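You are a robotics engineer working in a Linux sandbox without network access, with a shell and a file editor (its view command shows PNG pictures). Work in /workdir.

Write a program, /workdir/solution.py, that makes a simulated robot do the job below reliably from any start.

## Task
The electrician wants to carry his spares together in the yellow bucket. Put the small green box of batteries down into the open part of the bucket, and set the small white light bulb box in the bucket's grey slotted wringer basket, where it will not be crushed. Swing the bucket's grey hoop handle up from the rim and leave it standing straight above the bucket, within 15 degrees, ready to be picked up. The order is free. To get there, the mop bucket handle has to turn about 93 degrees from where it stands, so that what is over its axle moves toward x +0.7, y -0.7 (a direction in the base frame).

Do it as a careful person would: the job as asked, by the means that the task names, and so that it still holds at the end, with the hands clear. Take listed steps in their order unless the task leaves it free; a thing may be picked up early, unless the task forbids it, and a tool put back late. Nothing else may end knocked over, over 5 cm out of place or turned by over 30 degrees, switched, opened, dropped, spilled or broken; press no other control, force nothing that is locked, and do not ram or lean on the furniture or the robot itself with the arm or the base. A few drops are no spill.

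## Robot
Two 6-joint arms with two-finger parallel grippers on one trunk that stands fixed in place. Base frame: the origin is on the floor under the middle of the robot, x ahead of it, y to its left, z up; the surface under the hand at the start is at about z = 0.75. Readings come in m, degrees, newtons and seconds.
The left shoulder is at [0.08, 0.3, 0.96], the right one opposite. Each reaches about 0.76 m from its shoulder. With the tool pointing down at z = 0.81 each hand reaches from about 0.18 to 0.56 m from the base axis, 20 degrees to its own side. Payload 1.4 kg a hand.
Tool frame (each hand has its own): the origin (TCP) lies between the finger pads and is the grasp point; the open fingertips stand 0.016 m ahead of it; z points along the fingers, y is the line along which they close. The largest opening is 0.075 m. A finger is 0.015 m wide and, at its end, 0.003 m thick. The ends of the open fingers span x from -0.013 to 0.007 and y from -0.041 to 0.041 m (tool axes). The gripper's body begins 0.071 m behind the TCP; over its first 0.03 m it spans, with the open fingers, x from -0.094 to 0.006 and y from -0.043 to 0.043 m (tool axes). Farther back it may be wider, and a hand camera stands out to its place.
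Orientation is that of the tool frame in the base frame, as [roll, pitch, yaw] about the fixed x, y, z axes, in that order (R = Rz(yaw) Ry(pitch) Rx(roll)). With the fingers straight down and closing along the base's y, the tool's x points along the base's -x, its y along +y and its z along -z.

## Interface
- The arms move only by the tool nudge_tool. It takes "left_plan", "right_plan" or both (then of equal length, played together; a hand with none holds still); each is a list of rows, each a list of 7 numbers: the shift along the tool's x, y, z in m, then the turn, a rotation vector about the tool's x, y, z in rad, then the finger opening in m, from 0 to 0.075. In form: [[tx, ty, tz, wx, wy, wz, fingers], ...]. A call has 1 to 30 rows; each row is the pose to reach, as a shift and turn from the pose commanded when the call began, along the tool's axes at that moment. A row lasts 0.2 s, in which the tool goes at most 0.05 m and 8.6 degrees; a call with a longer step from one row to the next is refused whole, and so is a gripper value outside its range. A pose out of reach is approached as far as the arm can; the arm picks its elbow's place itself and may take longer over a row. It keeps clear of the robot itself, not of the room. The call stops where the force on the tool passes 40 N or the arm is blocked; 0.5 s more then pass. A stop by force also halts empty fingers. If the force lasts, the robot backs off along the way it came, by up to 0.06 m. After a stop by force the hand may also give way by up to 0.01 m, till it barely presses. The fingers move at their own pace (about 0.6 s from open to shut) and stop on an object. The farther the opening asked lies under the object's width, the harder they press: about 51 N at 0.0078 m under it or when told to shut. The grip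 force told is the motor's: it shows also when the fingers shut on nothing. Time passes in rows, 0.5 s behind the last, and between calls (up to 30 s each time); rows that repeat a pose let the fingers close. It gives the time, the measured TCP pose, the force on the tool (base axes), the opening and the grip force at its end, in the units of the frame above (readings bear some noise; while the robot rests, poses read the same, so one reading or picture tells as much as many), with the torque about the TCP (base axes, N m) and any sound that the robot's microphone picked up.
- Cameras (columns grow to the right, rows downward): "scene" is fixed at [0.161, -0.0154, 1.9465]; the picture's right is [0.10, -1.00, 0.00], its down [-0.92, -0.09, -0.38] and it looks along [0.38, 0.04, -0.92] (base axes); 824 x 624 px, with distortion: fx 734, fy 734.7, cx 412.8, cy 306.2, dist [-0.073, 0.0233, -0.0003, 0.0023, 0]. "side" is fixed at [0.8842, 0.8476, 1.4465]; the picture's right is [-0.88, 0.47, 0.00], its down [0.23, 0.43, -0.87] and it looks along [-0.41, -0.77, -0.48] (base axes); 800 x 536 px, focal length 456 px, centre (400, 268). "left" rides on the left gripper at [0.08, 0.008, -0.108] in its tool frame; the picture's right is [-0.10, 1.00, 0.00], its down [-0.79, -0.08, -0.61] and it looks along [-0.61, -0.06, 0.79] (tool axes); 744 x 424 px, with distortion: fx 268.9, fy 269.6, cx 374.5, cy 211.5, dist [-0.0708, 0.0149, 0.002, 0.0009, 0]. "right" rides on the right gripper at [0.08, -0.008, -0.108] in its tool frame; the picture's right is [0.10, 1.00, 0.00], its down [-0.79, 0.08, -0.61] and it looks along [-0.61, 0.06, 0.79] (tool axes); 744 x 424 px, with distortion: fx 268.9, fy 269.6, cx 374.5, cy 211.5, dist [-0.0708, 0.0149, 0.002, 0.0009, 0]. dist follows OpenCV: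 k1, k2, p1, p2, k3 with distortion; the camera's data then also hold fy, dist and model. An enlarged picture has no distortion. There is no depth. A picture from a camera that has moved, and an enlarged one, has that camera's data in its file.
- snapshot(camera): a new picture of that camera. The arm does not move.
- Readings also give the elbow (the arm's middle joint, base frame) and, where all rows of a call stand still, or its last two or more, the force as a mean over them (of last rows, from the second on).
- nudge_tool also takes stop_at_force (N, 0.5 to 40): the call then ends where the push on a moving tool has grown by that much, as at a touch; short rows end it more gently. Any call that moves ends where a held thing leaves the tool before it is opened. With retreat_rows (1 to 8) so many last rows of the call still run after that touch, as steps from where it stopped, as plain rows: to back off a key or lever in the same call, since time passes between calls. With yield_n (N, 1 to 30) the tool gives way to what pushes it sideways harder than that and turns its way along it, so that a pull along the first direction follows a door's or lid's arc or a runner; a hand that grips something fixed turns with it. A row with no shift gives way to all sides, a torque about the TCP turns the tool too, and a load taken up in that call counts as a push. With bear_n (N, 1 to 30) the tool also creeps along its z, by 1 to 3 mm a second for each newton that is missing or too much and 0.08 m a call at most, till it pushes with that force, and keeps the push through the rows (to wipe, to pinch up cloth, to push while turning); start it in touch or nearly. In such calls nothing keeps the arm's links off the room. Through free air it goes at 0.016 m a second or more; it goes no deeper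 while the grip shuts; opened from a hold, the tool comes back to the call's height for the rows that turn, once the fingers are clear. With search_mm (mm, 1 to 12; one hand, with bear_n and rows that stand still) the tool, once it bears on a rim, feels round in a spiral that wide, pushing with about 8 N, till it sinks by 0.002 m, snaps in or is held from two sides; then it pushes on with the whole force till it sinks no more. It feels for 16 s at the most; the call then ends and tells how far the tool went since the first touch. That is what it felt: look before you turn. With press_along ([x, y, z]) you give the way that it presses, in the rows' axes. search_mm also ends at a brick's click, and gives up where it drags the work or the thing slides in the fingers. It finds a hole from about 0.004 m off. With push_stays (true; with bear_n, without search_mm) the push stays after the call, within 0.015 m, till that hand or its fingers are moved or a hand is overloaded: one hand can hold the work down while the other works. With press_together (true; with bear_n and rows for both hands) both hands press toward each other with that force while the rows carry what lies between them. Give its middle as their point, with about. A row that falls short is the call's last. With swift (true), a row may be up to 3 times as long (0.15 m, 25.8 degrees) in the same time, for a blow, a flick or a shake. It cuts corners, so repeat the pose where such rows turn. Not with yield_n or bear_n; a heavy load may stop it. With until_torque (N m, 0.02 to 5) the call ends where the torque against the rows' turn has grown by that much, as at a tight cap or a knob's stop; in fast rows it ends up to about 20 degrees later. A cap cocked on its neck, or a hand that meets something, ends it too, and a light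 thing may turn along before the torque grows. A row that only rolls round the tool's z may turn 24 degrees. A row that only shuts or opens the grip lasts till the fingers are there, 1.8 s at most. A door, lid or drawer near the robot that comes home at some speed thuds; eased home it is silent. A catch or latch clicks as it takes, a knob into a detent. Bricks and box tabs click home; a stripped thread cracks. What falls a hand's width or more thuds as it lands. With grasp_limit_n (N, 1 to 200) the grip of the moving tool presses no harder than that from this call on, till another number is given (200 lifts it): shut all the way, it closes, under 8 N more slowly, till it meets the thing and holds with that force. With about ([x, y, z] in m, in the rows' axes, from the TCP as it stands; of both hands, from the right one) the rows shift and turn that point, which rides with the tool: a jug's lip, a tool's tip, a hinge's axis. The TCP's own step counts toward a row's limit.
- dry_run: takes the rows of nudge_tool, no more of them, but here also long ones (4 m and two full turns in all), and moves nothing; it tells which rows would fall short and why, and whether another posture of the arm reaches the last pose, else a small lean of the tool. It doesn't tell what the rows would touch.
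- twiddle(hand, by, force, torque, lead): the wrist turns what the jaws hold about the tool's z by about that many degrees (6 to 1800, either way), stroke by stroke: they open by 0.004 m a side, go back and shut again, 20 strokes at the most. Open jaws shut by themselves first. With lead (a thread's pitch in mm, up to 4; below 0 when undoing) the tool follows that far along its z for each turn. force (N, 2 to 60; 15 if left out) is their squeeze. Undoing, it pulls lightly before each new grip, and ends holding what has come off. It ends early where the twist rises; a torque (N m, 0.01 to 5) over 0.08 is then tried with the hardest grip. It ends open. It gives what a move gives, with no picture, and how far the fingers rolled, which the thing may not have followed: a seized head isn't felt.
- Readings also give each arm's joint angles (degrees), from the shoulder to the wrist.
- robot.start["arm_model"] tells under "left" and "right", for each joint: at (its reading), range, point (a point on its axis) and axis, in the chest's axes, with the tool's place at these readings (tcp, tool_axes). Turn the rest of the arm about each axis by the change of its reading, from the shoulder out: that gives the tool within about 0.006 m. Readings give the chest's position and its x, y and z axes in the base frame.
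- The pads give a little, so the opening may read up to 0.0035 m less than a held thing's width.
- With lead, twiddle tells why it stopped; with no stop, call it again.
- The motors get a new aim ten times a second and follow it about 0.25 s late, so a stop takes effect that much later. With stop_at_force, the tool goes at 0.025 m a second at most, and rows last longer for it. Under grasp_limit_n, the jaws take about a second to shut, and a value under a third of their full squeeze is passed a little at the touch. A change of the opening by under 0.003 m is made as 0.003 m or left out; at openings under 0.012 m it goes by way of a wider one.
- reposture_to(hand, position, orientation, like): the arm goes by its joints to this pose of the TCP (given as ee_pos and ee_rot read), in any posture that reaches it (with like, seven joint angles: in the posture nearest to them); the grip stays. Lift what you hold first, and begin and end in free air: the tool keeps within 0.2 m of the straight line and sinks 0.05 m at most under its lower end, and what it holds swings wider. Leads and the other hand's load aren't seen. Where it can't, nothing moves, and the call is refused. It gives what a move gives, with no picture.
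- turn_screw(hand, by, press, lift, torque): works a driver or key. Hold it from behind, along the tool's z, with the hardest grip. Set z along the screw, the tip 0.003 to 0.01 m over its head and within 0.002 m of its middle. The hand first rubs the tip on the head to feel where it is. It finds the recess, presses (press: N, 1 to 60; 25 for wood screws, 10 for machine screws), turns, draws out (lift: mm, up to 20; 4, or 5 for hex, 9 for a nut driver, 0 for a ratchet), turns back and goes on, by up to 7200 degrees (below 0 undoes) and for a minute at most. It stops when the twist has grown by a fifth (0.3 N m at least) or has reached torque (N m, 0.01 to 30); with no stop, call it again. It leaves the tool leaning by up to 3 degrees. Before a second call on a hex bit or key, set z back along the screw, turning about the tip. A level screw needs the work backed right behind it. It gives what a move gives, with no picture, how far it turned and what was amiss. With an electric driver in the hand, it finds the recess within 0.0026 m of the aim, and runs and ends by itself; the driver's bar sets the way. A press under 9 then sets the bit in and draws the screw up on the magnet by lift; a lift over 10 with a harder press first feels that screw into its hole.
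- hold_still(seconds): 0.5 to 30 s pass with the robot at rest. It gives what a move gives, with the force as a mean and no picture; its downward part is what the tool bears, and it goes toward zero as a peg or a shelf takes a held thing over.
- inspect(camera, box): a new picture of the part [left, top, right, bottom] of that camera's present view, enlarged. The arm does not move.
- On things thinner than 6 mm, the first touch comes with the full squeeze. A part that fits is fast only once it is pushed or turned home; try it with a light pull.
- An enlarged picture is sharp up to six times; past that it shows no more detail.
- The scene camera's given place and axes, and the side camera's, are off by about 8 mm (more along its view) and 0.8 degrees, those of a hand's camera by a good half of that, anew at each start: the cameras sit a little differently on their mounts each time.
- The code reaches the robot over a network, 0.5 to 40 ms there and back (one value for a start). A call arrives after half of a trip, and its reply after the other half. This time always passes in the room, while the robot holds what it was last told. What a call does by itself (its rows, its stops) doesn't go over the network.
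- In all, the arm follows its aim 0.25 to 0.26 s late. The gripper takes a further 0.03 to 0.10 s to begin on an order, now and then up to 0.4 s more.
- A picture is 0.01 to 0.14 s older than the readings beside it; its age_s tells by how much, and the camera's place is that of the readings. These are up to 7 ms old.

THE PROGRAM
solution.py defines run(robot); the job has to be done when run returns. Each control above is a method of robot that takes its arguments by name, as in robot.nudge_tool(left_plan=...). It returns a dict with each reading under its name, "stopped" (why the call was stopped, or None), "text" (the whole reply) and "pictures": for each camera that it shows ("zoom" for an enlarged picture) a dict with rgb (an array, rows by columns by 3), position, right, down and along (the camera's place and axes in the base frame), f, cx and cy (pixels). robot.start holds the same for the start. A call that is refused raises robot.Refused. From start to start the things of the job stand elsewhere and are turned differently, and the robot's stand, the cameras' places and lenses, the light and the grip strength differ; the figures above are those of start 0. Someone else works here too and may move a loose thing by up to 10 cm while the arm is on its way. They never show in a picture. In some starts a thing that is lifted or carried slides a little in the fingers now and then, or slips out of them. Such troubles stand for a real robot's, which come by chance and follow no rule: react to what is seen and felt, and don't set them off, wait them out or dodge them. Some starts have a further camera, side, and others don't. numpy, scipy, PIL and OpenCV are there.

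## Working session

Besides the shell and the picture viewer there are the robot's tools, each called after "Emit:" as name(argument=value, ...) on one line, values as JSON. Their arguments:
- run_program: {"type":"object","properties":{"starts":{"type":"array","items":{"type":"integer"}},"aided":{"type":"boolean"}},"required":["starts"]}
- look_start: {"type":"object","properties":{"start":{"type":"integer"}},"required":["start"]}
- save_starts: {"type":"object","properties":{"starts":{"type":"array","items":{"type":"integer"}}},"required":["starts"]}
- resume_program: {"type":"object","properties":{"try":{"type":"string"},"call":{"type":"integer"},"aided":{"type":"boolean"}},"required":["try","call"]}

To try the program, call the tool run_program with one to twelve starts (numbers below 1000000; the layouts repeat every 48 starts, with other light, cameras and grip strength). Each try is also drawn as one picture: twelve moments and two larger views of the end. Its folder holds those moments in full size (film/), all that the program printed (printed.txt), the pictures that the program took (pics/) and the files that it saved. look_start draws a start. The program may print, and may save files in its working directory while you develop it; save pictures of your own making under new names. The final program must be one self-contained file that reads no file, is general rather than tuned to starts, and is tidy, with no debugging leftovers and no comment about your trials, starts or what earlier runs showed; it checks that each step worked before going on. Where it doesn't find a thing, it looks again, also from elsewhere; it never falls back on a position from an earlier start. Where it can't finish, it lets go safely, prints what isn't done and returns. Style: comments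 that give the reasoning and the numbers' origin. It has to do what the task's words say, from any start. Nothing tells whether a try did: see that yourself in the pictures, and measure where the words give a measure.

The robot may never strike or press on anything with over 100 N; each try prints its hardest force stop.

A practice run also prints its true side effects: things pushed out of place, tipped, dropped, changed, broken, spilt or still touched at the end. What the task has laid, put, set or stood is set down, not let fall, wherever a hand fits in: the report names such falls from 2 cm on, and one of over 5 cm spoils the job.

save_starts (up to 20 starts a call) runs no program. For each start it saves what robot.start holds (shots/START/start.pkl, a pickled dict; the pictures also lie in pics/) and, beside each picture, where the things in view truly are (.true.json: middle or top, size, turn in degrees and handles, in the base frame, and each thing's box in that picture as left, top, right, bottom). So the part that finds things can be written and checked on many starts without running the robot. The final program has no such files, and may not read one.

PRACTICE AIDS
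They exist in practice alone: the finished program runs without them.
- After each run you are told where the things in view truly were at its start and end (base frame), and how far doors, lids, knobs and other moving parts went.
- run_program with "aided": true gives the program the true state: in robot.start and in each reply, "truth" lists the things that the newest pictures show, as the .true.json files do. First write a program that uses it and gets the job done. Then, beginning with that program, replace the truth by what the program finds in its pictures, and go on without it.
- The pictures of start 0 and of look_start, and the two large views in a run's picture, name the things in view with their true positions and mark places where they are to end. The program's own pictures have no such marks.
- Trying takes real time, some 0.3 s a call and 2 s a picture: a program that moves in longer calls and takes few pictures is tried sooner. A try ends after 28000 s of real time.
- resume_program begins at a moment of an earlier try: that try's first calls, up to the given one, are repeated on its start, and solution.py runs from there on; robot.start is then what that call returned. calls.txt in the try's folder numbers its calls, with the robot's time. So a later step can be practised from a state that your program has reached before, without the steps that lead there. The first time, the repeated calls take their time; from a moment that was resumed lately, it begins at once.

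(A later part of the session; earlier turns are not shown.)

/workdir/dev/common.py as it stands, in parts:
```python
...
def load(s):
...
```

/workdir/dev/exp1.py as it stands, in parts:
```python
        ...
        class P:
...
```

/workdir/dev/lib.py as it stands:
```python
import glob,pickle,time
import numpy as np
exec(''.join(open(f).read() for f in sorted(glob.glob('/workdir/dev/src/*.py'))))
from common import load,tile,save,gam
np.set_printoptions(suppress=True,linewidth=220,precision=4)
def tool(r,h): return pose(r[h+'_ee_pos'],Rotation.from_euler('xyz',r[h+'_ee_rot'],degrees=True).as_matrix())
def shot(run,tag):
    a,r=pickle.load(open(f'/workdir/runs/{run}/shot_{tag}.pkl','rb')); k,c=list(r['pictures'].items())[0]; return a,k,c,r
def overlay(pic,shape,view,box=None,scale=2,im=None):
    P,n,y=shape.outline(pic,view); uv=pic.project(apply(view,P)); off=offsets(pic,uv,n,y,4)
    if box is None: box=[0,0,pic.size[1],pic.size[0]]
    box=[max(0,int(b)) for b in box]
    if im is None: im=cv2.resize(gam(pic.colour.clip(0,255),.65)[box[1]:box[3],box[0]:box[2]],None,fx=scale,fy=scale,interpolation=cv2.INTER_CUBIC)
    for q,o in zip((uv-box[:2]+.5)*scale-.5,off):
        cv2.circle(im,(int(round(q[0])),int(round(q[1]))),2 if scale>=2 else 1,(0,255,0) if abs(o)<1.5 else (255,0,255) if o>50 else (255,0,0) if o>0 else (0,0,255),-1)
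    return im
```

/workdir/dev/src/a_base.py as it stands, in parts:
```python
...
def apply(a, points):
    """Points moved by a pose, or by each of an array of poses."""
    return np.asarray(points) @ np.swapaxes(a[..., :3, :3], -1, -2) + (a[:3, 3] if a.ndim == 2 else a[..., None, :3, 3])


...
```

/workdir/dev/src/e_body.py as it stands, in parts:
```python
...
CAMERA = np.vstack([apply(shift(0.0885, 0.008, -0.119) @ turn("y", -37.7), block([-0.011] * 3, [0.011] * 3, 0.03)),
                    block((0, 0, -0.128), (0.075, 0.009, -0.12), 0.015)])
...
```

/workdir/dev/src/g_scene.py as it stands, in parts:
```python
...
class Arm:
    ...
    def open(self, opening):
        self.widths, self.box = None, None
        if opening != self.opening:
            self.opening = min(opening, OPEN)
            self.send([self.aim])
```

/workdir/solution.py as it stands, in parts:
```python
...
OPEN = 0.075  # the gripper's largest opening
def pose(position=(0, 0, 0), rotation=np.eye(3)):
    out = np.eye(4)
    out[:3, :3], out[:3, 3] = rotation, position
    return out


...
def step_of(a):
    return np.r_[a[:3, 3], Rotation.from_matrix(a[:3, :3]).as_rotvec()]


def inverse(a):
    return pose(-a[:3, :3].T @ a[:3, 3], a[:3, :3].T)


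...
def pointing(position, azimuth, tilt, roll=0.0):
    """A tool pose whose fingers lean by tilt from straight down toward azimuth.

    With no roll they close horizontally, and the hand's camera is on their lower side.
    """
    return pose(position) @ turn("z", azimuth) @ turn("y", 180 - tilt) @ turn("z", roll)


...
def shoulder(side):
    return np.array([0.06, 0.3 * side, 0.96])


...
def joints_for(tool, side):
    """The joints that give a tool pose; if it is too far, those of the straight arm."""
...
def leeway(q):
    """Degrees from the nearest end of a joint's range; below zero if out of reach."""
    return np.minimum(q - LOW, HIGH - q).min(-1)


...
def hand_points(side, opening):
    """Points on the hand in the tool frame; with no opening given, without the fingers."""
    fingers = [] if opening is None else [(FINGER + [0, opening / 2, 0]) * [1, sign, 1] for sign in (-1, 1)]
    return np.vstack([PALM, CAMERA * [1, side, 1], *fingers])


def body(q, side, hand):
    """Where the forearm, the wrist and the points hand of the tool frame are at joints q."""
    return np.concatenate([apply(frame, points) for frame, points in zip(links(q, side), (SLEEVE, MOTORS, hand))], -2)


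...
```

Emit:
run_program(starts=[22])

```text
start 22: the program ran to its end; ended at 231 s after 125 calls; force stops 0; side effects: none; picture: runs/013_start22/film.png
truly, at the start (base frame, m): battery box middle [0.721, 0.327, 0.78], turned -52.0 degrees; mop bucket middle [0.542, -0.059, 0.895], turned -135.0 degrees; bulb box middle [0.278, -0.186, 0.8], turned 45.0 degrees; mop bucket top [0.496, -0.105, 0.907], turned -135.0 degrees; mop bucket handle middle [0.476, 0.006, 0.991], turned to 93.0 degrees (shut 93.0, open -93.0); tea flask middle [0.473, -0.279, 0.862], turned 53.0 degrees; flask cap middle [0.473, -0.279, 0.966], turned 53.0 degrees; checked napkin middle [0.314, -0.47, 0.75], its own corners [[0.367, -0.604, 0.751], [0.446, -0.423, 0.751], [0.264, -0.342, 0.751], [0.185, -0.523, 0.751]], 100% lying open; mug middle [0.585, -0.531, 0.796], turned 83.0 degrees; snag list pad middle [0.786, 0.136, 0.753], turned 137.0 degrees
truly, at the end (base frame, m): battery box middle [0.721, 0.327, 0.78], turned -52.0 degrees; mop bucket middle [0.542, -0.059, 0.895], turned -135.0 degrees; bulb box middle [0.278, -0.186, 0.8], turned 45.0 degrees; mop bucket top [0.496, -0.105, 0.907], turned -135.0 degrees; mop bucket handle middle [0.476, 0.006, 0.991], turned to 93.0 degrees (shut 93.0, open -93.0); tea flask middle [0.473, -0.279, 0.862], turned 53.0 degrees; flask cap middle [0.473, -0.279, 0.966], turned 53.0 degrees; checked napkin middle [0.314, -0.47, 0.75], its own corners [[0.367, -0.604, 0.751], [0.446, -0.423, 0.751], [0.264, -0.342, 0.751], [0.185, -0.523, 0.751]], 100% lying open; mug middle [0.585, -0.531, 0.796], turned 83.0 degrees
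truly, parts that move: mop bucket handle turns from 93 (shut) to -93 (open) degrees: 93 at the start, 93 to 93 on the way, 93 at the end
control done 581.8594286441803
right hand would fall short: row 1 (row 1: the arm would meet the robot's body; short by 0.054 m and 23.0 degrees; no clear posture reaches the last pose from here)
real 582.0668458938599
```

```bash
cd /workdir/dev; cat > t39.py <<'E'
from lib import *
import pickle
log,dr=pickle.load(open('../runs/013_start22/exp1.pkl','rb'))
for e in log:
    print('%-8s ease %d fs %.1f rows %2d err %s  q-err %s F %s'%(e['tag'],e['ease'],e['fs'],len(e['aims']),(e['err']*1e3).round(1),(e['read']-e['goal']).round(2),e['F']))
E
python t39.py | cut -c1-170; grep -h "real time" ../runs/012*/printed.txt; tail -1 ../runs/012*/calls.txt | cut -c1-100
```

```text
travel   ease 4 fs 1.0 rows 13 err [ 0.3 -0.6 -0.6]  q-err [ 0.    0.13 -0.12  0.1  -0.3  -0.35] F [2.2, -0.2, -1.4]
0 back   ease 0 fs 1.0 rows  4 err [-0.6  2.2 -0.4]  q-err [-0.25  0.03 -0.09  0.26  0.03  0.07] F [7.1, 1.0, 1.2]
0 in     ease 0 fs 1.0 rows  7 err [-1.4  0.2 -1.2]  q-err [ 0.01 -0.1   0.2   0.19  0.23  0.3 ] F [-6.1, -0.2, 1.2]
0 trim   ease 0 fs 1.0 rows  1 err [-0.4 -0.4 -1.3]  q-err [ 0.    0.1  -0.08  0.28 -0.15 -0.16] F [-1.5, 0.2, -3.9]
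0 trim   ease 0 fs 1.0 rows  1 err [1.5 0.6 2.2]  q-err [-0.22  0.05 -0.29 -0.15 -0.66 -0.24] F [-2.5, -1.9, 2.7]
0 down   ease 0 fs 1.0 rows  4 err [-1.1 -0.3 -2. ]  q-err [ 0.09 -0.01  0.44 -0.33  0.26  0.09] F [2.0, 1.4, 1.4]
0 away   ease 0 fs 1.0 rows  6 err [-0.6 -0.2 -0.3]  q-err [ 0.08 -0.25  0.44 -0.34  0.26  0.03] F [0.1, -0.9, -3.3]
0 come   ease 0 fs 1.0 rows  4 err [-1.3  0.5 -3.1]  q-err [-0.16  0.06  0.35 -0.   -0.26  0.01] F [-0.2, -0.3, 2.0]
0 creep  ease 0 fs 1.0 rows  2 err [-0.7 -0.  -4.3]  q-err [ 0.02  0.42 -0.13  0.52  0.1   0.09] F [-5.6, -0.6, -0.5]
0 back   ease 3 fs 1.0 rows  5 err [ 0.3  1.1 -2.4]  q-err [-0.19  0.29  0.06 -0.14 -0.24 -0.15] F [4.1, -0.4, 1.0]
0 in     ease 3 fs 1.0 rows 10 err [-2.1 -0.9 -0.4]  q-err [ 0.03 -0.32  0.34  0.28 -0.06  0.31] F [-4.4, -0.3, 0.6]
0 trim   ease 3 fs 1.0 rows  4 err [-1.   0.5 -1.9]  q-err [-0.06  0.04  0.16  0.1   0.02  0.06] F [-1.4, 0.9, -0.6]
0 trim   ease 3 fs 1.0 rows  4 err [-0.8 -1.  -0.2]  q-err [ 0.02 -0.1   0.04  0.26 -0.2   0.11] F [-0.1, 0.0, 1.1]
0 down   ease 3 fs 1.0 rows  7 err [-0.3 -1.1 -0.7]  q-err [ 0.06  0.03 -0.04  0.21 -0.1   0.23] F [1.0, 0.4, 2.1]
0 away   ease 3 fs 1.0 rows  8 err [-0.1 -0.6 -1.9]  q-err [ 0.01  0.03  0.32 -0.22 -0.11  0.12] F [1.2, -1.9, -3.6]
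0 come   ease 3 fs 1.0 rows  7 err [ 0.3 -0.  -2.2]  q-err [-0.03  0.25  0.06 -0.11 -0.02  0.33] F [-3.4, 0.6, 0.9]
0 creep  ease 3 fs 1.0 rows  5 err [ 0.  -0.4 -2.4]  q-err [ 0.11  0.41 -0.5   0.78  0.2   0.04] F [-5.5, 0.7, -1.3]
0 back   ease 5 fs 1.0 rows  7 err [ 0.8  0.4 -0.1]  q-err [-0.05  0.23 -0.32  0.2  -0.1  -0.18] F [4.5, 0.5, 0.2]
0 in     ease 5 fs 1.0 rows 12 err [-2.1 -0.4 -2.7]  q-err [-0.02 -0.11  0.51  0.01 -0.06  0.19] F [-5.3, -0.2, -0.5]
0 trim   ease 5 fs 1.0 rows  6 err [-1.  -0.3 -1.8]  q-err [ 0.1   0.05  0.05  0.3   0.23 -0.11] F [-2.0, 0.3, -1.1]
0 trim   ease 5 fs 1.0 rows  6 err [-1.6  0.2 -1.5]  q-err [-0.13 -0.15  0.42 -0.07 -0.37 -0.22] F [0.6, -1.0, 1.0]
0 down   ease 5 fs 1.0 rows  9 err [-1.4 -0.1 -1.1]  q-err [-0.02 -0.14  0.43 -0.18  0.02  0.24] F [0.3, 0.8, 2.2]
0 away   ease 5 fs 1.0 rows 10 err [-0.3  1.3 -2.1]  q-err [-0.32  0.2   0.16 -0.16 -0.51 -0.02] F [3.4, 1.2, -0.8]
0 come   ease 5 fs 1.0 rows  9 err [-0.1 -0.2 -3.8]  q-err [0.09 0.36 0.07 0.06 0.24 0.18] F [-2.2, 0.8, 1.5]
0 creep  ease 5 fs 1.0 rows  7 err [-1.6 -0.7 -2.7]  q-err [ 0.1  -0.04  0.38  0.06  0.06 -0.21] F [-4.6, 0.2, -1.7]
0 back   ease 3 fs 0.7 rows  5 err [ 1.2  0.9 -2.9]  q-err [-0.16  0.54 -0.2  -0.03 -0.25 -0.04] F [4.1, -0.3, 0.1]
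0 in     ease 3 fs 0.7 rows 10 err [-2.   0.  -0.8]  q-err [-0.03 -0.29  0.46  0.02 -0.02 -0.02] F [-0.2, 0.6, 1.3]
0 trim   ease 3 fs 0.7 rows  4 err [-0.9  1.2 -0.6]  q-err [-0.14 -0.05  0.06  0.19 -0.03 -0.02] F [-6.6, -1.3, -3.3]
0 trim   ease 3 fs 0.7 rows  4 err [ 0.6 -0.7  1.8]  q-err [ 0.01 -0.01 -0.42  0.43 -0.2   0.06] F [-0.2, -1.1, 2.5]
0 down   ease 3 fs 0.7 rows  7 err [-0.   0.9  1.3]  q-err [-0.16 -0.1  -0.17  0.27 -0.19  0.12] F [1.7, 0.6, 2.3]
0 away   ease 3 fs 0.7 rows  8 err [-0.8  0.8 -4.9]  q-err [-0.21  0.15  0.71 -0.49 -0.27 -0.06] F [-0.2, -1.7, -4.1]
0 come   ease 3 fs 0.7 rows  7 err [-1.6  0.6  1.1]  q-err [-0.23 -0.41  0.31  0.01 -0.43 -0.01] F [-0.7, 0.5, 1.6]
0 creep  ease 3 fs 0.7 rows  5 err [-2.2 -0.4 -1.1]  q-err [ 0.02 -0.28  0.39  0.19  0.07  0.21] F [-4.4, 0.4, -0.8]
0 back   ease 5 fs 0.7 rows  7 err [ 1.1  1.4 -1.9]  q-err [-0.26  0.4  -0.11 -0.18 -0.37  0.01] F [2.6, 0.3, 0.4]
0 in     ease 5 fs 0.7 rows 12 err [-1.8  0.1 -0.9]  q-err [-0.02 -0.17  0.15  0.41  0.06  0.08] F [-5.0, 0.2, -1.1]
0 trim   ease 5 fs 0.7 rows  6 err [-1.5  0.2 -2.2]  q-err [-0.07  0.02  0.1   0.38 -0.14 -0.1 ] F [-2.0, 0.6, -2.1]
0 trim   ease 5 fs 0.7 rows  6 err [-1.4 -1.2  0.2]  q-err [ 0.1  -0.22  0.05  0.47 -0.01  0.04] F [-1.2, -0.7, 1.9]
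0 down   ease 5 fs 0.7 rows  9 err [-0.2  1.1  1.1]  q-err [-0.17 -0.09 -0.21  0.41 -0.19  0.06] F [-0.6, -0.2, 2.0]
0 away   ease 5 fs 0.7 rows 10 err [ 1.1  0.9 -4.4]  q-err [-0.19  0.51  0.24 -0.47 -0.45 -0.08] F [0.6, -0.4, -2.0]
0 come   ease 5 fs 0.7 rows  9 err [-0.1  0.9  0.6]  q-err [-0.26 -0.11  0.14 -0.23 -0.47  0.03] F [-0.5, 0.3, 2.2]
0 creep  ease 5 fs 0.7 rows  7 err [-2.6  0.4 -1.2]  q-err [-0.1  -0.38  0.62 -0.03 -0.04  0.15] F [-6.0, 0.0, -0.8]
travel   ease 4 fs 1.0 rows  9 err [-2.5  2.   0.6]  q-err [-0.39 -0.58  0.4   0.08 -0.05 -0.07] F [6.0, 0.1, 0.5]
1 back   ease 0 fs 1.0 rows  3 err [-2.2  2.2  0.9]  q-err [-0.48 -0.67  0.39 -0.02 -0.13 -0.31] F [3.5, 0.3, 1.7]
1 in     ease 0 fs 1.0 rows  8 err [ 0.6 -0.5 -0.7]  q-err [ 0.15  0.39 -0.3   0.22  0.13  0.04] F [2.3, 0.9, 3.3]
1 trim   ease 0 fs 1.0 rows  1 err [-0.5  0.4 -1.1]  q-err [-0.11  0.25 -0.13  0.28 -0.05  0.08] F [3.4, -0.7, -0.7]
1 trim   ease 0 fs 1.0 rows  1 err [ 0.4 -1.   1.6]  q-err [ 0.2  -0.31  0.07 -0.16  0.04 -0.08] F [0.7, -0.5, 1.8]
1 down   ease 0 fs 1.0 rows  4 err [-0.3  0.  -1.6]  q-err [ 0.02  0.42 -0.22  0.3   0.07  0.09] F [0.5, 1.0, 2.6]
1 away   ease 0 fs 1.0 rows  6 err [ 0.9  2.1 -2.3]  q-err [-0.28  0.79 -0.2   0.04 -0.1  -0.25] F [-1.4, -3.3, -3.1]
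1 come   ease 0 fs 1.0 rows  4 err [-1.5 -0.4 -3.6]  q-err [-0.03 -0.09  0.73 -0.24 -0.17 -0.1 ] F [-3.1, 0.4, -0.7]
1 creep  ease 0 fs 1.0 rows  2 err [-1.3 -0.3 -2.5]  q-err [-0.02  0.02  0.38  0.   -0.11 -0.01] F [-1.4, -0.3, 0.6]
1 back   ease 3 fs 1.0 rows  5 err [-0.6 -0.4  0.9]  q-err [ 0.07 -0.02 -0.23  0.35  0.06  0.22] F [0.3, 0.0, -1.1]
1 in     ease 3 fs 1.0 rows 10 err [-0.7  1.5 -1.7]  q-err [-0.16  0.25  0.    0.14  0.15 -0.21] F [-0.7, -0.3, 2.3]
1 trim   ease 3 fs 1.0 rows  4 err [-1.6 -1.3 -0.3]  q-err [ 0.1  -0.21  0.17  0.24 -0.2  -0.  ] F [0.1, -0.1, -3.1]
1 trim   ease 3 fs 1.0 rows  4 err [-1.6  0.1 -2.1]  q-err [-0.09  0.12  0.17  0.21 -0.16 -0.24] F [1.0, -0.2, 1.5]
1 down   ease 3 fs 1.0 rows  7 err [-1.2  0.5 -1.3]  q-err [-0.26  0.35 -0.31  0.66 -0.33 -0.05] F [-1.8, 0.5, 1.5]
1 away   ease 3 fs 1.0 rows  8 err [-2.2  0.  -1.6]  q-err [-0.3  -0.15  0.33  0.26 -0.19 -0.61] F [-1.4, -2.4, -3.5]
1 come   ease 3 fs 1.0 rows  7 err [-0.2  1.3 -3.9]  q-err [-0.29  0.48  0.27 -0.05 -0.18 -0.4 ] F [1.1, 1.0, 3.1]
1 creep  ease 3 fs 1.0 rows  5 err [-0.8  0.4 -1.8]  q-err [ 0.03  0.5  -0.31  0.6   0.22  0.03] F [0.2, 0.3, 1.5]
1 back   ease 5 fs 1.0 rows  7 err [-1.8  0.2  0.2]  q-err [-0.22 -0.56  0.44 -0.08 -0.25  0.07] F [0.0, 0.7, -2.2]
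1 in     ease 5 fs 1.0 rows 12 err [-1.7  0.1 -1.9]  q-err [ 0.04  0.09  0.15  0.26  0.09 -0.29] F [0.5, 0.6, 0.8]
1 trim   ease 5 fs 1.0 rows  6 err [-0.4  0.7  0.5]  q-err [-0.18  0.07 -0.26  0.39 -0.07  0.18] F [0.7, 0.3, -1.8]
1 trim   ease 5 fs 1.0 rows  6 err [-1.3  0.1 -2.3]  q-err [-0.17  0.12  0.25  0.03 -0.37 -0.39] F [-0.5, 0.1, 4.0]
1 down   ease 5 fs 1.0 rows  9 err [-0.9  0.1 -1.9]  q-err [-0.17  0.24  0.07  0.1  -0.28  0.02] F [-1.0, 1.0, 1.1]
1 away   ease 5 fs 1.0 rows 10 err [-1.7  1.3 -1.6]  q-err [-0.44  0.26 -0.02  0.38 -0.09 -0.37] F [-1.9, -4.3, -5.3]
1 come   ease 5 fs 1.0 rows  9 err [-1.5  0.9 -5.2]  q-err [-0.27  0.33  0.59 -0.02 -0.21 -0.3 ] F [-1.1, 0.7, 0.6]
1 creep  ease 5 fs 1.0 rows  7 err [-0.9  0.1 -4.4]  q-err [0.02 0.52 0.23 0.15 0.12 0.18] F [-0.3, 2.1, 2.1]
1 back   ease 3 fs 0.7 rows  5 err [ 0.4  0.2 -1.2]  q-err [-0.13  0.49 -0.28  0.28 -0.23 -0.19] F [0.1, 0.2, -3.1]
1 in     ease 3 fs 0.7 rows 10 err [-0.1  0.3 -0.4]  q-err [-0.06  0.08 -0.02  0.04 -0.04 -0.05] F [-1.2, -0.6, 1.6]
1 trim   ease 3 fs 0.7 rows  4 err [-1.1  0.2 -3. ]  q-err [-0.    0.26  0.25 -0.01  0.1  -0.  ] F [-0.9, 0.1, -3.2]
1 trim   ease 3 fs 0.7 rows  4 err [-0.7  0.1 -0.2]  q-err [-0.12 -0.22  0.28 -0.16 -0.23 -0.18] F [3.1, -1.3, 0.7]
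1 down   ease 3 fs 0.7 rows  7 err [-0.7  0.3 -0.5]  q-err [-0.27 -0.11  0.22 -0.11 -0.44 -0.06] F [0.2, 0.8, 3.6]
1 away   ease 3 fs 0.7 rows  8 err [ 0.9  1.2 -3.9]  q-err [-0.02  0.42  0.48 -0.5   0.12 -0.05] F [-1.6, -1.9, -3.5]
1 come   ease 3 fs 0.7 rows  7 err [-1.7 -0.3 -2.1]  q-err [ 0.07 -0.09  0.38  0.11  0.18  0.38] F [-0.2, 1.1, 1.8]
1 creep  ease 3 fs 0.7 rows  5 err [-1.1 -0.1 -1.1]  q-err [-0.17 -0.    0.12  0.19 -0.34 -0.05] F [-2.3, -1.7, -0.6]
1 back   ease 5 fs 0.7 rows  7 err [-0.9 -0.3 -0.2]  q-err [ 0.03 -0.21  0.2   0.01 -0.04 -0.06] F [3.4, 0.8, 1.4]
1 in     ease 5 fs 0.7 rows 12 err [-1.2  1.3  0.1]  q-err [-0.24 -0.01 -0.14  0.45 -0.03 -0.04] F [-2.5, 0.0, 1.1]
1 trim   ease 5 fs 0.7 rows  6 err [-0.9  0.5  0.4]  q-err [-0.12 -0.04 -0.14  0.38 -0.07 -0.1 ] F [1.6, 0.6, 0.6]
1 trim   ease 5 fs 0.7 rows  6 err [ 0.3  1.1 -0.2]  q-err [-0.16  0.34 -0.37  0.34  0.01 -0.13] F [-0.1, 0.4, 1.7]
1 down   ease 5 fs 0.7 rows  9 err [-0.6 -0.6 -0.6]  q-err [-0.01  0.19 -0.2   0.41 -0.2  -0.01] F [0.0, 0.4, 1.5]
1 away   ease 5 fs 0.7 rows 10 err [ 0.6  1.4 -5.7]  q-err [-0.27  0.3   1.   -0.84 -0.24 -0.28] F [-1.5, -1.6, -3.0]
1 come   ease 5 fs 0.7 rows  9 err [-2.3 -0.4 -3.7]  q-err [ 0.01  0.09  0.46  0.25 -0.04  0.09] F [-3.0, 1.6, -1.3]
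1 creep  ease 5 fs 0.7 rows  7 err [-1.1  0.6 -1.9]  q-err [ 0.05  0.26 -0.02  0.36  0.33  0.04] F [-1.2, 0.0, 0.5]
travel   ease 4 fs 1.0 rows 17 err [-0.1  0.5 -2.7]  q-err [-0.09  0.12  0.    0.54 -0.17 -0.15] F [-6.1, 1.2, -3.1]
2 back   ease 0 fs 1.0 rows  4 err [-2.2  0.7 -0.5]  q-err [-0.12 -0.51  0.48  0.16  0.02 -0.2 ] F [4.9, 0.0, 1.4]
2 in     ease 0 fs 1.0 rows  7 err [-1.6  0.7 -1.7]  q-err [-0.04 -0.39  0.56  0.3   0.21  0.35] F [-8.6, 0.8, -1.7]
2 trim   ease 0 fs 1.0 rows  1 err [-0.9 -0.6 -3.1]  q-err [ 0.06 -0.05  0.59 -0.28 -0.04  0.03] F [-8.6, 0.2, -3.7]
2 trim   ease 0 fs 1.0 rows  1 err [-0.7  0.3 -0. ]  q-err [-0.11  0.01 -0.14  0.32 -0.39 -0.2 ] F [-2.0, -0.1, -0.3]
2 down   ease 0 fs 1.0 rows  4 err [ 0.2  0.7 -1.1]  q-err [-0.12  0.14 -0.04  0.19 -0.18  0.29] F [-0.2, 1.3, 3.2]
2 away   ease 0 fs 1.0 rows  5 err [-3.7 -1.4  4.4]  q-err [ 0.04 -0.46 -0.68  1.15 -0.02 -0.22] F [-3.0, -2.6, -6.2]
2 come   ease 0 fs 1.0 rows  3 err [-2.6  1.1 -2.6]  q-err [-0.23 -0.45  0.76  0.18 -0.24  0.01] F [-2.6, 1.0, 0.5]
2 creep  ease 0 fs 1.0 rows  2 err [-2.1  0.8 -4.5]  q-err [-0.2  -0.24  0.94 -0.07 -0.33  0.11] F [-4.4, -0.4, -2.1]
2 back   ease 3 fs 1.0 rows  5 err [-1.9  1.1 -0.5]  q-err [-0.25 -0.33  0.53 -0.25 -0.37  0.07] F [3.1, -0.2, 1.0]
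2 in     ease 3 fs 1.0 rows 10 err [-0.8  0.2 -2.7]  q-err [-0.03 -0.05  0.34  0.23 -0.05  0.07] F [-4.4, 0.9, -1.1]
2 trim   ease 3 fs 1.0 rows  4 err [ 0.1  0.3 -0.4]  q-err [-0.06  0.1  -0.24  0.42 -0.13 -0.2 ] F [-3.7, -0.2, -2.0]
2 trim   ease 3 fs 1.0 rows  4 err [-0.5  0.3  0. ]  q-err [-0.09  0.04 -0.33  0.73 -0.28 -0.13] F [1.4, -0.1, 1.9]
2 down   ease 3 fs 1.0 rows  7 err [ 0.   0.2 -0.3]  q-err [-0.04  0.04 -0.12  0.35 -0.08  0.22] F [0.1, 1.1, 1.0]
2 away   ease 3 fs 1.0 rows  8 err [-2.7 -0.5 -0.8]  q-err [-0.09 -0.49  0.59  0.03 -0.28 -0.16] F [1.1, 0.2, -3.8]
2 come   ease 3 fs 1.0 rows  6 err [1.2 0.5 0. ]  q-err [-0.08  0.27 -0.15 -0.23 -0.13  0.26] F [-1.0, 1.5, 1.8]
2 creep  ease 3 fs 1.0 rows  5 err [ 0.4  1.  -2.2]  q-err [-0.2   0.28 -0.14  0.48 -0.33  0.11] F [-4.9, 0.4, -2.3]
2 back   ease 5 fs 1.0 rows  7 err [ 0.   0.9 -0.7]  q-err [-0.14  0.04 -0.01  0.14 -0.12 -0.15] F [3.9, 0.0, 2.3]
2 in     ease 5 fs 1.0 rows 12 err [ 0.4 -0.5 -3.8]  q-err [ 0.12  0.12  0.38 -0.05  0.32  0.08] F [-5.7, 1.2, -1.9]
2 trim   ease 5 fs 1.0 rows  6 err [-0.2  1.1 -2.5]  q-err [-0.18  0.1   0.06  0.39 -0.25 -0.19] F [0.1, -0.6, -3.2]
2 trim   ease 5 fs 1.0 rows  6 err [-0.5  0.7 -1.1]  q-err [-0.08 -0.12  0.32 -0.08 -0.    0.12] F [4.4, -0.5, 1.2]
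2 down   ease 5 fs 1.0 rows  9 err [ 0.  -0.4 -0.6]  q-err [ 0.1  -0.04  0.06  0.19  0.25  0.32] F [0.3, 1.2, 1.1]
2 away   ease 5 fs 1.0 rows 10 err [ 0.8 -0.5 -1.4]  q-err [ 0.13  0.2  -0.08  0.21  0.08 -0.26] F [0.6, -0.2, -1.6]
2 come   ease 5 fs 1.0 rows  8 err [ 0.8  1.1 -2.5]  q-err [-0.16  0.21  0.2  -0.1  -0.09  0.17] F [-0.1, 0.3, 2.8]
2 creep  ease 5 fs 1.0 rows  7 err [ 0.6  0.6 -1.9]  q-err [-0.09  0.16  0.12 -0.   -0.02  0.21] F [-4.7, -0.2, -2.1]
2 back   ease 3 fs 0.7 rows  5 err [0.6 0.5 0.2]  q-err [-0.02  0.02 -0.08  0.01  0.19 -0.03] F [4.3, 0.2, 1.4]
2 in     ease 3 fs 0.7 rows 10 err [-0.5  1.9 -3.3]  q-err [-0.26 -0.01  0.36  0.2  -0.22 -0.29] F [-4.6, 0.2, -1.6]
2 trim   ease 3 fs 0.7 rows  4 err [-0.7  1.2 -3.7]  q-err [-0.18 -0.01  0.53  0.03 -0.21  0.12] F [-1.0, 0.3, -2.3]
2 trim   ease 3 fs 0.7 rows  4 err [-0.9 -0.  -3.8]  q-err [-0.06  0.03  0.66 -0.39 -0.27  0.06] F [-4.3, -1.0, -0.8]
2 down   ease 3 fs 0.7 rows  7 err [-0.6  1.6  2. ]  q-err [-0.24 -0.22 -0.36  0.89 -0.26  0.07] F [0.0, -0.3, 2.0]
2 away   ease 3 fs 0.7 rows  8 err [ 2.  -0.1 -2.3]  q-err [ 0.15  0.11  0.54 -0.78  0.28  0.46] F [-1.5, -1.3, -4.6]
2 come   ease 3 fs 0.7 rows  6 err [-0.6 -0.5  1.4]  q-err [ 0.1  -0.14 -0.35  0.73  0.19  0.07] F [-0.1, 0.1, 2.0]
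2 creep  ease 3 fs 0.7 rows  5 err [-0.6  0.8 -3.1]  q-err [-0.16  0.08  0.04  0.75 -0.22 -0.25] F [-4.5, -0.3, -2.4]
2 back   ease 5 fs 0.7 rows  7 err [ 0.   2.1 -0.3]  q-err [-0.34  0.11 -0.38  0.77 -0.29 -0.32] F [3.0, -0.3, -0.2]
2 in     ease 5 fs 0.7 rows 12 err [-0.1  1.8 -0.7]  q-err [-0.2  -0.11  0.08  0.27  0.03 -0.15] F [2.0, 1.1, 2.2]
2 trim   ease 5 fs 0.7 rows  6 err [-0.1  1.7 -3.6]  q-err [-0.22 -0.01  0.72 -0.57 -0.1  -0.11] F [-4.0, 0.2, -2.2]
2 trim   ease 5 fs 0.7 rows  6 err [-0.5  0.3 -1.6]  q-err [-0.05 -0.05  0.36 -0.16 -0.07  0.1 ] F [-0.1, -0.3, 0.9]
2 down   ease 5 fs 0.7 rows  9 err [-0.2  1.1  0.7]  q-err [-0.24  0.07 -0.18  0.07 -0.54 -0.07] F [1.0, 0.9, 2.3]
2 away   ease 5 fs 0.7 rows 10 err [-0.4  0.3 -1.2]  q-err [-0.06 -0.03  0.07  0.33 -0.   -0.32] F [0.9, -2.1, -2.6]
2 come   ease 5 fs 0.7 rows  8 err [-0.9  1.2 -0.4]  q-err [-0.24 -0.05 -0.07  0.49 -0.33 -0.12] F [2.3, 0.8, 3.5]
2 creep  ease 5 fs 0.7 rows  7 err [-0.6  1.1 -2.3]  q-err [-0.17 -0.05  0.24  0.39 -0.09  0.09] F [-3.1, -0.3, -2.0]
travel   ease 4 fs 1.0 rows 18 err [0.2 2.  1.7]  q-err [-0.32  0.09 -0.3  -0.1  -0.2  -0.33] F [2.8, 0.7, -0.1]
real time 1883 s, cpu 147 stail: option used in invalid context -- 1
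```

```bash
cd /workdir/runs; for d in 0*; do echo "$d: $(tail -n1 $d/calls.txt | cut -c1-60) | $(grep -h 'real' $d/printed.txt | cut -c1-60) | $(stat -c %y $d/film.png | cut -c12-19) $(ls $d/pics 2>/dev/null| grep -c png)"; done; cd ../dev;  python - <<'E'
import pickle,numpy as np
log,dr=pickle.load(open('../runs/013_start22/exp1.pkl','rb'))
import collections
g=collections.defaultdict(list)
for e in log:
    if e['tag']!='travel': g[e['ease'],e['fs']].append(e['err']*1e3)
for k,v in g.items(): v=np.array(v); print(k,'mean',v.mean(0).round(1),'sd',v.std(0).round(1),'max',np.abs(v-v.mean(0)).max(0).round(1))
print(np.mean([e['read']-e['goal'] for e in log],0).round(2),np.std([e['read']-e['goal'] for e in log],0).round(2))
print(np.diff([e['t'] for e in log])[:20],[len(e['aims']) for e in log[1:21]])
E
```

```text
004_start0: 10 2.7 s snapshot |  | 00:00:00 0
005_start0: 16 9.3 s snapshot |  | 00:00:00 0
006_start41:  |  |  0
007_start41:  |  |  7
008_start44:  |  |  7
009_start41: 21 27.1 s snapshot |  | 00:00:00 12
010_start0: 61 57.0 s snapshot |  | 00:00:00 19
011_start18: 59 63.4 s snapshot |  | 00:00:00 28
011_start22: 59 60.1 s snapshot |  | 00:00:00 28
012_start0: 287 442.6 s nudge_tool |  | 00:00:00 73
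012_start18: 291 464.4 s nudge_tool |  | 00:00:00 75
012_start22: 275 538.0 s nudge_tool |  | 00:00:00 126
012_start41: 302 437.3 s snapshot | real time 1883 s, cpu 147 s | 00:00:00 114
013_start22: 125 231.4 s dry_run | real 582.0668458938599 | 00:00:00 4
(0, 1) mean [-0.9  0.3 -1.2] sd [1.2 0.9 2. ] max [2.8 1.9 5.6]
(3, 1) mean [-0.7  0.1 -1.3] sd [0.9 0.8 1.1] max [2.  1.4 2.7]
(5, 1) mean [-0.6  0.3 -2. ] sd [0.9 0.6 1.4] max [1.5 1.  3.3]
(3, 0.7) mean [-0.5  0.4 -1.3] sd [1.  0.7 2. ] max [2.5 1.5 3.6]
(5, 0.7) mean [-0.6  0.7 -1.2] sd [0.9 0.8 1.7] max [2.  1.9 4.5]
[-0.09  0.03  0.13  0.13 -0.1  -0.02] [0.14 0.26 0.32 0.32 0.2  0.19]
[1.3 1.9 0.8 0.7 1.4 1.7 1.3 0.9 1.5 2.5 1.3 1.3 1.9 2.2 1.8 1.6 1.9 2.9
 1.7 1.7] [4, 7, 1, 1, 4, 6, 4, 2, 5, 10, 4, 4, 7, 8, 7, 5, 7, 12, 6, 6]tail: cannot open '006_start41/calls.txt' for reading: No such file or directory
stat: cannot statx '006_start41/film.png': No such file or directory
tail: cannot open '007_start41/calls.txt' for reading: No such file or directory
stat: cannot statx '007_start41/film.png': No such file or directory
tail: cannot open '008_start44/calls.txt' for reading: No such file or directory
stat: cannot statx '008_start44/film.png': No such file or directory
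```

```bash
cd /workdir/dev; cat > exp2.py <<'E'

import faulthandler, sys, time, pickle
faulthandler.dump_traceback_later(500, exit=True, file=sys.__stderr__)
def run(robot):
    t0 = time.time(); rng = np.random.default_rng(1); dr = []
    cmd = pose(robot.start['right_ee_pos'], Rotation.from_euler('xyz', robot.start['right_ee_rot'], degrees=True).as_matrix())
    H = hand_points(-1, OPEN)
    for k in range(400):
        for _ in range(200):
            d, az = rng.uniform(0.12, 0.3), rng.uniform(-20, 60)
            p = shoulder(-1) + [d * np.cos(np.radians(az)), d * np.sin(np.radians(az)), rng.uniform(-0.15, 0.1)]
            T = pointing(p, az + rng.uniform(-45, 45), rng.uniform(0, 55)); q = joints_for(T, -1)
            if leeway(q) > 2 and np.linalg.norm(body(q, -1, H) - shoulder(-1), axis=1).min() < 0.15: break
        try: r = robot.dry_run(right_plan=[[*map(float, step_of(inverse(cmd) @ T)), 0.075]]); dr.append((T, r['text']))
        except robot.Refused as e: dr.append((T, 'REFUSED ' + str(e)))
        if time.time() - t0 > 150: break
    pickle.dump(dr, open('exp2.pkl', 'wb')); print('real', time.time() - t0, len(dr)); faulthandler.cancel_dump_traceback_later()
E
cat src/*.py exp2.py > ../solution.py
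```

```text
(no output)
```

Emit:
run_program(starts=[22], aided=true)

```text
start 22: the program ran to its end; ended at 2 s after 400 calls; force stops 0; side effects: none; picture: runs/014_start22/film.png
truly, at the start (base frame, m): battery box middle [0.721, 0.327, 0.78], turned -52.0 degrees; mop bucket middle [0.542, -0.059, 0.895], turned -135.0 degrees; bulb box middle [0.278, -0.186, 0.8], turned 45.0 degrees; mop bucket top [0.496, -0.105, 0.907], turned -135.0 degrees; mop bucket handle middle [0.476, 0.006, 0.991], turned to 93.0 degrees (shut 93.0, open -93.0); tea flask middle [0.473, -0.279, 0.862], turned 53.0 degrees; flask cap middle [0.473, -0.279, 0.966], turned 53.0 degrees; checked napkin middle [0.314, -0.47, 0.75], its own corners [[0.367, -0.604, 0.751], [0.446, -0.423, 0.751], [0.264, -0.342, 0.751], [0.185, -0.523, 0.751]], 100% lying open; mug middle [0.585, -0.531, 0.796], turned 83.0 degrees; snag list pad middle [0.786, 0.136, 0.753], turned 137.0 degrees
truly, at the end (base frame, m): battery box middle [0.721, 0.327, 0.78], turned -52.0 degrees; mop bucket middle [0.542, -0.059, 0.895], turned -135.0 degrees; bulb box middle [0.278, -0.186, 0.8], turned 45.0 degrees; mop bucket top [0.496, -0.105, 0.907], turned -135.0 degrees; mop bucket handle middle [0.476, 0.006, 0.991], turned to 93.0 degrees (shut 93.0, open -93.0); tea flask middle [0.473, -0.279, 0.862], turned 53.0 degrees; flask cap middle [0.473, -0.279, 0.966], turned 53.0 degrees; checked napkin middle [0.314, -0.47, 0.75], its own corners [[0.367, -0.604, 0.751], [0.446, -0.423, 0.751], [0.264, -0.342, 0.751], [0.185, -0.523, 0.751]], 100% lying open; mug middle [0.585, -0.531, 0.796], turned 83.0 degrees; snag list pad middle [0.786, 0.136, 0.753],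 turned 137.0 degrees
truly, parts that move: mop bucket handle turns from 93 (shut) to -93 (open) degrees: 93 at the start, 93 to 93 on the way, 93 at the end
real 50.447137117385864 400
```

```bash
cd /workdir/dev; cat > t40.py <<'E'
from lib import *
import pickle,re,collections
dr=pickle.load(open('../runs/014_start22/exp2.pkl','rb'))
print(collections.Counter(re.sub(r'[-\d.]+','#',t)[:200] for T,t in dr).most_common(8))
H=hand_points(-1,OPEN); S=shoulder(-1)
rows=[]
for T,t in dr:
    bad='no clear' in t or 'lean' in t
    ok='fall short' not in t or 'would fall short: none' in t
    q=joints_for(T,-1); P=body(q,-1,H); C=apply(T,CAMERA*[1,-1,1])
    d=np.linalg.norm(P-S,axis=1); k=d.argmin()
    rows.append((d.min(),np.hypot(*(P-S)[:,:2].T)[(P[:,2]<1.0)].min() if (P[:,2]<1.0).any() else 1,P[P[:,2]<0.92][:,0].min() if (P[:,2]<.92).any() else 1,ok,bad,*(P[k]-S),q[1],q[2],q[3]))
R=np.array(rows); o=np.argsort(R[:,0])
for r in R[o]:
    if r[0]>.04 and not r[3] or r[0]<.09 and r[3]: print(r.round(3))
E
python t40.py | cut -c1-900 | head -120
```

```text
[('every row is in reach', 286), ("right hand would fall short: row # (row #: the arm would meet the robot's body; short by # m and # degrees; no clear posture reaches the last pose from here; it does with the tool turned by [#, #, #] ", 91), ("right hand would fall short: row # (row #: the arm would meet the robot's body; short by # m and # degrees; no clear posture reaches the last pose from here)", 18), ("right hand would fall short: row # (row #: the arm would meet the robot's body; short by # m and # degrees; another posture of the arm reaches the last pose)", 5)]
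[  0.041   0.024   0.049   0.      1.      0.025  -0.023  -0.022 -74.851 166.396  45.03 ]
[  0.042   0.04    0.136   0.      1.      0.024   0.032   0.011 -51.259 152.134  56.781]
[  0.042   0.041   0.226   0.      1.      0.035   0.021   0.007 -44.382 147.357  39.832]
[  0.043   0.037   0.036   0.      1.     -0.015   0.034  -0.021 -23.468 159.87   34.37 ]
[  0.043   0.042   0.22    0.      1.      0.028   0.031  -0.011 -33.244 150.69   38.427]
[  0.043   0.03    1.      0.      1.      0.026   0.015   0.032 -60.718 142.872  45.493]
[  0.045   0.043   1.      0.      1.      0.018   0.04    0.01  -58.046 144.556  66.673]
[  0.046   0.041   0.044   0.      1.     -0.004   0.04   -0.021 -41.654 159.717  37.986]
[  0.046   0.042   0.208   0.      1.      0.041   0.008  -0.019 -24.688 151.369  34.515]
[  0.046   0.042   0.16    0.      1.      0.024   0.034  -0.02  -26.795 151.623  34.692]
[  0.047   0.047   0.161   0.      1.      0.024   0.041   0.    -45.811 154.031  50.958]
[  0.048   0.034   1.      0.      1.      0.032  -0.013   0.033 -50.697 142.147  46.842]
[  0.048   0.036   1.      0.      1.      0.022   0.029   0.032 -50.003 142.064  45.449]
[  0.049   0.047   0.157   0.      1.      0.038   0.027  -0.014 -22.32  149.318  35.419]
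[  0.049   0.043   0.188   0.      1.      0.037   0.023  -0.022 -14.043 150.198  34.076]
[  0.049   0.032   0.087   0.      1.      0.036   0.021  -0.027 -33.912 158.966  27.678]
[  0.049   0.032   0.077   0.      1.      0.028  -0.023  -0.033 -31.072 161.801  29.648]
[  0.049   1.      1.      0.      1.      0.006  -0.027   0.041 -67.289 138.609  60.308]
[  0.05    0.034   0.097   0.      1.      0.032   0.033  -0.019 -25.178 155.941  29.547]
[  0.051   0.044   0.095   0.      1.      0.046  -0.016   0.015 -45.7   168.276  52.856]
[  0.051   0.044   1.      0.      1.     -0.019   0.039   0.027 -53.318 141.82   62.551]
[  0.052   0.036   0.2     0.      1.      0.032   0.033   0.025 -28.937 142.34   54.231]
[  0.052   0.039   1.      0.      1.      0.039   0.003   0.034 -46.182 141.002  46.548]
[  0.053   0.107   1.      0.      1.     -0.008   0.015   0.05  -55.366 138.385  66.789]
[  0.053   0.05    0.078   0.      1.      0.026  -0.046  -0.002 -61.765 157.984  52.66 ]
[  0.054   0.045   0.118   0.      1.      0.045  -0.001  -0.03   -4.661 149.874  32.195]
[  0.054   0.054   0.182   0.      1.      0.004   0.054  -0.002 -44.24  148.403  40.663]
[  0.054   0.039   0.084   0.      1.      0.024   0.031  -0.037 -62.224 164.182  26.881]
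[  0.054   0.054   1.      0.      1.      0.052   0.017  -0.002 -49.229 148.805  38.069]
[  0.054   0.041   0.075   0.      1.      0.03    0.037  -0.026 -33.795 157.816  27.221]
[  0.055   0.055   0.173   0.      1.      0.026   0.049  -0.001 -47.154 154.42   46.736]
[  0.055   0.054   0.172   0.      1.      0.033   0.044  -0.007 -47.381 150.197  54.241]
[  0.056   0.042   0.077   0.      1.      0.041   0.01    0.037 -69.448 165.428  54.032]
[  0.056   0.045   0.025   0.      1.      0.001   0.055  -0.012 -61.729 161.274  51.372]
[  0.057   0.051   0.089   0.      1.      0.015   0.048  -0.025 -10.349 153.936  34.985]
[  0.057   1.      1.      0.      0.      0.007  -0.022   0.052 -66.054 136.301  61.282]
[  0.057   0.057   0.167   0.      1.      0.005   0.057  -0.004 -25.48  149.836  42.432]
[  0.058   0.183   1.      0.      0.      0.003   0.021   0.054 -55.201 136.937  52.978]
[  0.058   0.057   1.      0.      1.      0.015   0.056   0.003 -50.349 152.818  32.33 ]
[  0.058   0.054   1.      1.      0.      0.     -0.054   0.021 -55.816 143.899  53.223]
[  0.059   0.057   1.      0.      1.      0.051   0.025   0.012 -50.128 146.421  35.439]
[  0.059   0.056   0.084   0.      1.      0.058   0.002  -0.008 -29.293 155.851  37.695]
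[  0.059   0.153   1.      0.      0.      0.001   0.032   0.049 -41.03  138.477  54.628]
[  0.059   0.059   0.124   0.      1.      0.046   0.037  -0.003 -14.77  144.832  38.298]
[  0.059   0.053   0.103   0.      1.      0.057  -0.004  -0.015 -65.068 162.957  48.268]
[  0.06    0.05    0.224   0.      1.      0.049   0.007   0.033 -20.148 139.875  49.264]
[  0.06    0.057   0.079   0.      1.      0.057  -0.014  -0.012 -58.451 162.437  50.391]
[  0.061   0.059   0.191   0.      1.      0.057   0.016  -0.015 -20.248 148.328  35.652]
[  0.061   0.145   1.      0.      1.     -0.003   0.009   0.06  -59.573 135.488  64.243]
[  0.061   0.054   0.057   0.      1.      0.006   0.054  -0.027 -46.378 159.708  46.152]
[  0.061   0.058   1.      0.      1.      0.057   0.008   0.02  -48.97  143.673  40.457]
[  0.062   0.11    1.      1.      0.      0.02   -0.039   0.043 -55.049 138.842  65.428]
[  0.062   0.053   1.      1.      0.      0.051  -0.016   0.031 -49.778 142.413  62.914]
[  0.062   0.097   1.      0.      1.      0.019   0.023   0.055 -38.728 138.517  65.674]
[  0.062   0.059   0.077   0.      1.      0.058   0.014  -0.019 -11.857 151.225  36.277]
[  0.063   0.06    1.      1.      0.      0.036  -0.048   0.02  -45.141 143.976  44.465]
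[  0.063   0.057   0.203   0.      1.      0.048   0.032  -0.025 -25.274 150.616  30.047]
[  0.064   0.061   1.      0.      0.     -0.005   0.062   0.016 -50.42  142.847  64.048]
[  0.064   0.063   0.072   0.      1.      0.013   0.062  -0.011 -15.888 155.9    36.243]
[  0.064   0.048   0.075   0.      1.      0.055   0.005  -0.034 -57.361 167.669  39.279]
[  0.065   0.154   1.      0.      1.      0.023   0.014   0.059 -36.429 136.759  56.325]
[  0.065   0.137   1.      0.      1.      0.038   0.004   0.053 -34.752 136.227  59.476]
[  0.065   0.056   0.142   1.      0.      0.047   0.03    0.034 -23.389 142.927  59.377]
[  0.066   1.      1.      1.      0.     -0.006  -0.012   0.064 -66.898 133.777  59.516]
[  0.066   0.062   1.      1.      0.      0.03   -0.054   0.022 -42.908 143.618  47.964]
[  0.066   0.065   0.125   0.      1.      0.06    0.026  -0.012 -41.096 156.178  51.568]
[  0.067   0.066   1.      0.      1.      0.063   0.022  -0.008 -43.405 149.548  30.058]
[  0.067   0.03    0.087   0.      1.      0.029   0.016  -0.058 -53.444 168.331  22.753]
[  0.067   0.066   0.16    1.      0.      0.033  -0.058  -0.002 -22.799 154.612  39.349]
[  0.067   0.067   0.136   0.      1.      0.053   0.042   0.003 -15.954 142.877  39.157]
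[  0.068   0.057   1.      1.      0.      0.055  -0.015   0.036 -41.866 139.679  43.842]
[  0.068   0.121   0.19    1.      0.      0.045   0.021   0.047 -27.976 137.467  59.847]
[  0.068   0.059   0.093   0.      1.      0.042   0.042  -0.033 -24.352 161.369  31.375]
[  0.069   0.064   0.234   0.      1.      0.057   0.035  -0.012 -38.646 154.037  30.334]
[  0.07    0.068   0.231   1.      0.      0.068   0.004  -0.015 -11.54  145.071  33.868]
[  0.071   0.071   1.      1.      0.      0.038   0.059   0.005 -51.225 144.017  54.245]
[  0.072   0.071   0.13    1.      0.      0.07    0.012   0.013 -42.794 151.441  63.321]
[  0.072   0.064   0.066   1.      0.      0.011  -0.063  -0.034 -49.877 161.611  36.542]
[  0.072   0.163   1.      1.      0.      0.028   0.029   0.06  -44.583 134.685  54.477]
[  0.073   0.062   0.039   0.      1.      0.031  -0.058  -0.031 -38.901 165.615  37.01 ]
[  0.073   0.072   0.185   1.      0.      0.035   0.064  -0.004 -36.318 149.649  46.645]
[  0.073   0.07    0.183   1.      0.      0.07   -0.004   0.021 -13.637 140.432  46.523]
[  0.074   0.073   0.211   1.      0.      0.025   0.069  -0.01  -32.257 148.963  40.775]
[  0.074   0.066   0.227   1.      0.      0.061   0.027   0.032 -20.267 137.285  46.027]
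[  0.074   0.07    1.      1.      0.      0.024  -0.066   0.022 -50.191 142.091  58.656]
[  0.074   0.063   1.      1.      0.      0.025   0.058   0.04  -40.874 138.171  42.364]
[  0.074   0.073   0.222   1.      0.      0.053   0.051  -0.013 -17.503 145.92   35.039]
[  0.074   0.074   0.201   1.      0.      0.046  -0.059   0.007 -45.468 147.118  49.938]
[  0.074   0.07    0.173   1.      0.      0.07    0.006   0.025 -46.521 149.074  59.959]
[  0.074   0.054   0.081   0.      1.      0.042   0.046  -0.041 -25.829 158.496  18.192]
[  0.075   0.04    0.09    0.      1.      0.046   0.012  -0.057 -29.506 164.091  14.96 ]
[  0.075   0.057   0.1     1.      0.      0.064   0.01    0.037 -55.441 169.103  30.817]
[  0.075   0.153   1.      1.      0.      0.016   0.039   0.062 -40.174 133.559  59.109]
[  0.075   0.139   0.164   1.      0.      0.01    0.05    0.055 -26.674 136.256  55.636]
[  0.075   0.111   1.      1.      0.     -0.003   0.001   0.075 -47.333 133.413  70.227]
[  0.075   0.05    0.1     0.      1.      0.051  -0.003  -0.056 -56.884 167.186  28.226]
[  0.076   0.055   0.071   0.      1.      0.061   0.032  -0.032 -46.622 167.261  36.44 ]
[  0.076   0.076   1.      1.      0.      0.025  -0.072  -0.    -54.939 146.052  55.512]
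[  0.076   0.075   0.161   0.      0.      0.008   0.076   0.006 -43.788 150.367  55.815]
[  0.077   0.215   1.      1.      0.      0.036   0.036   0.058 -46.604 135.27   47.093]
[  0.077   0.077   0.159   1.      0.      0.051  -0.058  -0.005 -39.987 149.838  52.117]
[  0.077   0.14    1.      1.      0.      0.03    0.016   0.069 -30.323 133.599  65.367]
[  0.078   0.064   0.045   0.      1.      0.032  -0.06   -0.036 -45.245 166.912  36.314]
[  0.078   0.077   0.117   0.      1.      0.073  -0.025   0.009 -32.511 152.351  51.619]
[  0.078   0.074   1.      1.      0.      0.05    0.054   0.025 -49.187 144.551  67.418]
[  0.078   0.077   0.179   1.      0.      0.039  -0.066   0.017 -36.646 145.346  56.427]
[  0.078   0.078   1.      1.      0.      0.066   0.041   0.007 -36.79  144.594  33.789]
[  0.079   0.063  -0.013   0.      1.      0.018   0.073   0.025 -38.893 167.899  34.689]
[  0.08    0.075   1.      1.      0.      0.071  -0.024   0.028 -47.353 140.716  58.039]
[  0.08    0.154   1.      1.      0.      0.027   0.029   0.07  -35.186 132.335  62.531]
[  0.081   0.088   1.      1.      0.      0.043   0.045   0.051 -44.545 135.885  74.732]
[  0.081   0.051   0.11    1.      0.      0.052   0.01   -0.061 -49.674 168.096  14.17 ]
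[  0.081   0.077   0.136   1.      0.      0.056  -0.055  -0.017 -44.331 156.177  25.476]
[  0.081   0.088   1.      1.      0.      0.047   0.049   0.045 -48.112 138.404  70.582]
[  0.081   0.053   0.096   0.      1.      0.039   0.045  -0.055 -32.034 163.34   13.231]
[  0.082   0.072   0.151   1.      0.      0.072  -0.007   0.038 -33.533 138.902  57.071]
[  0.082   0.082   1.      1.      0.      0.044   0.069   0.003 -39.956 144.817  39.7  ]
[  0.082   0.099   0.155   1.      0.      0.049  -0.038   0.054 -29.376 138.569  64.364]
[  0.082   0.082   1.      1.      0.      0.031  -0.076   0.004 -51.141 150.917  44.002]
```

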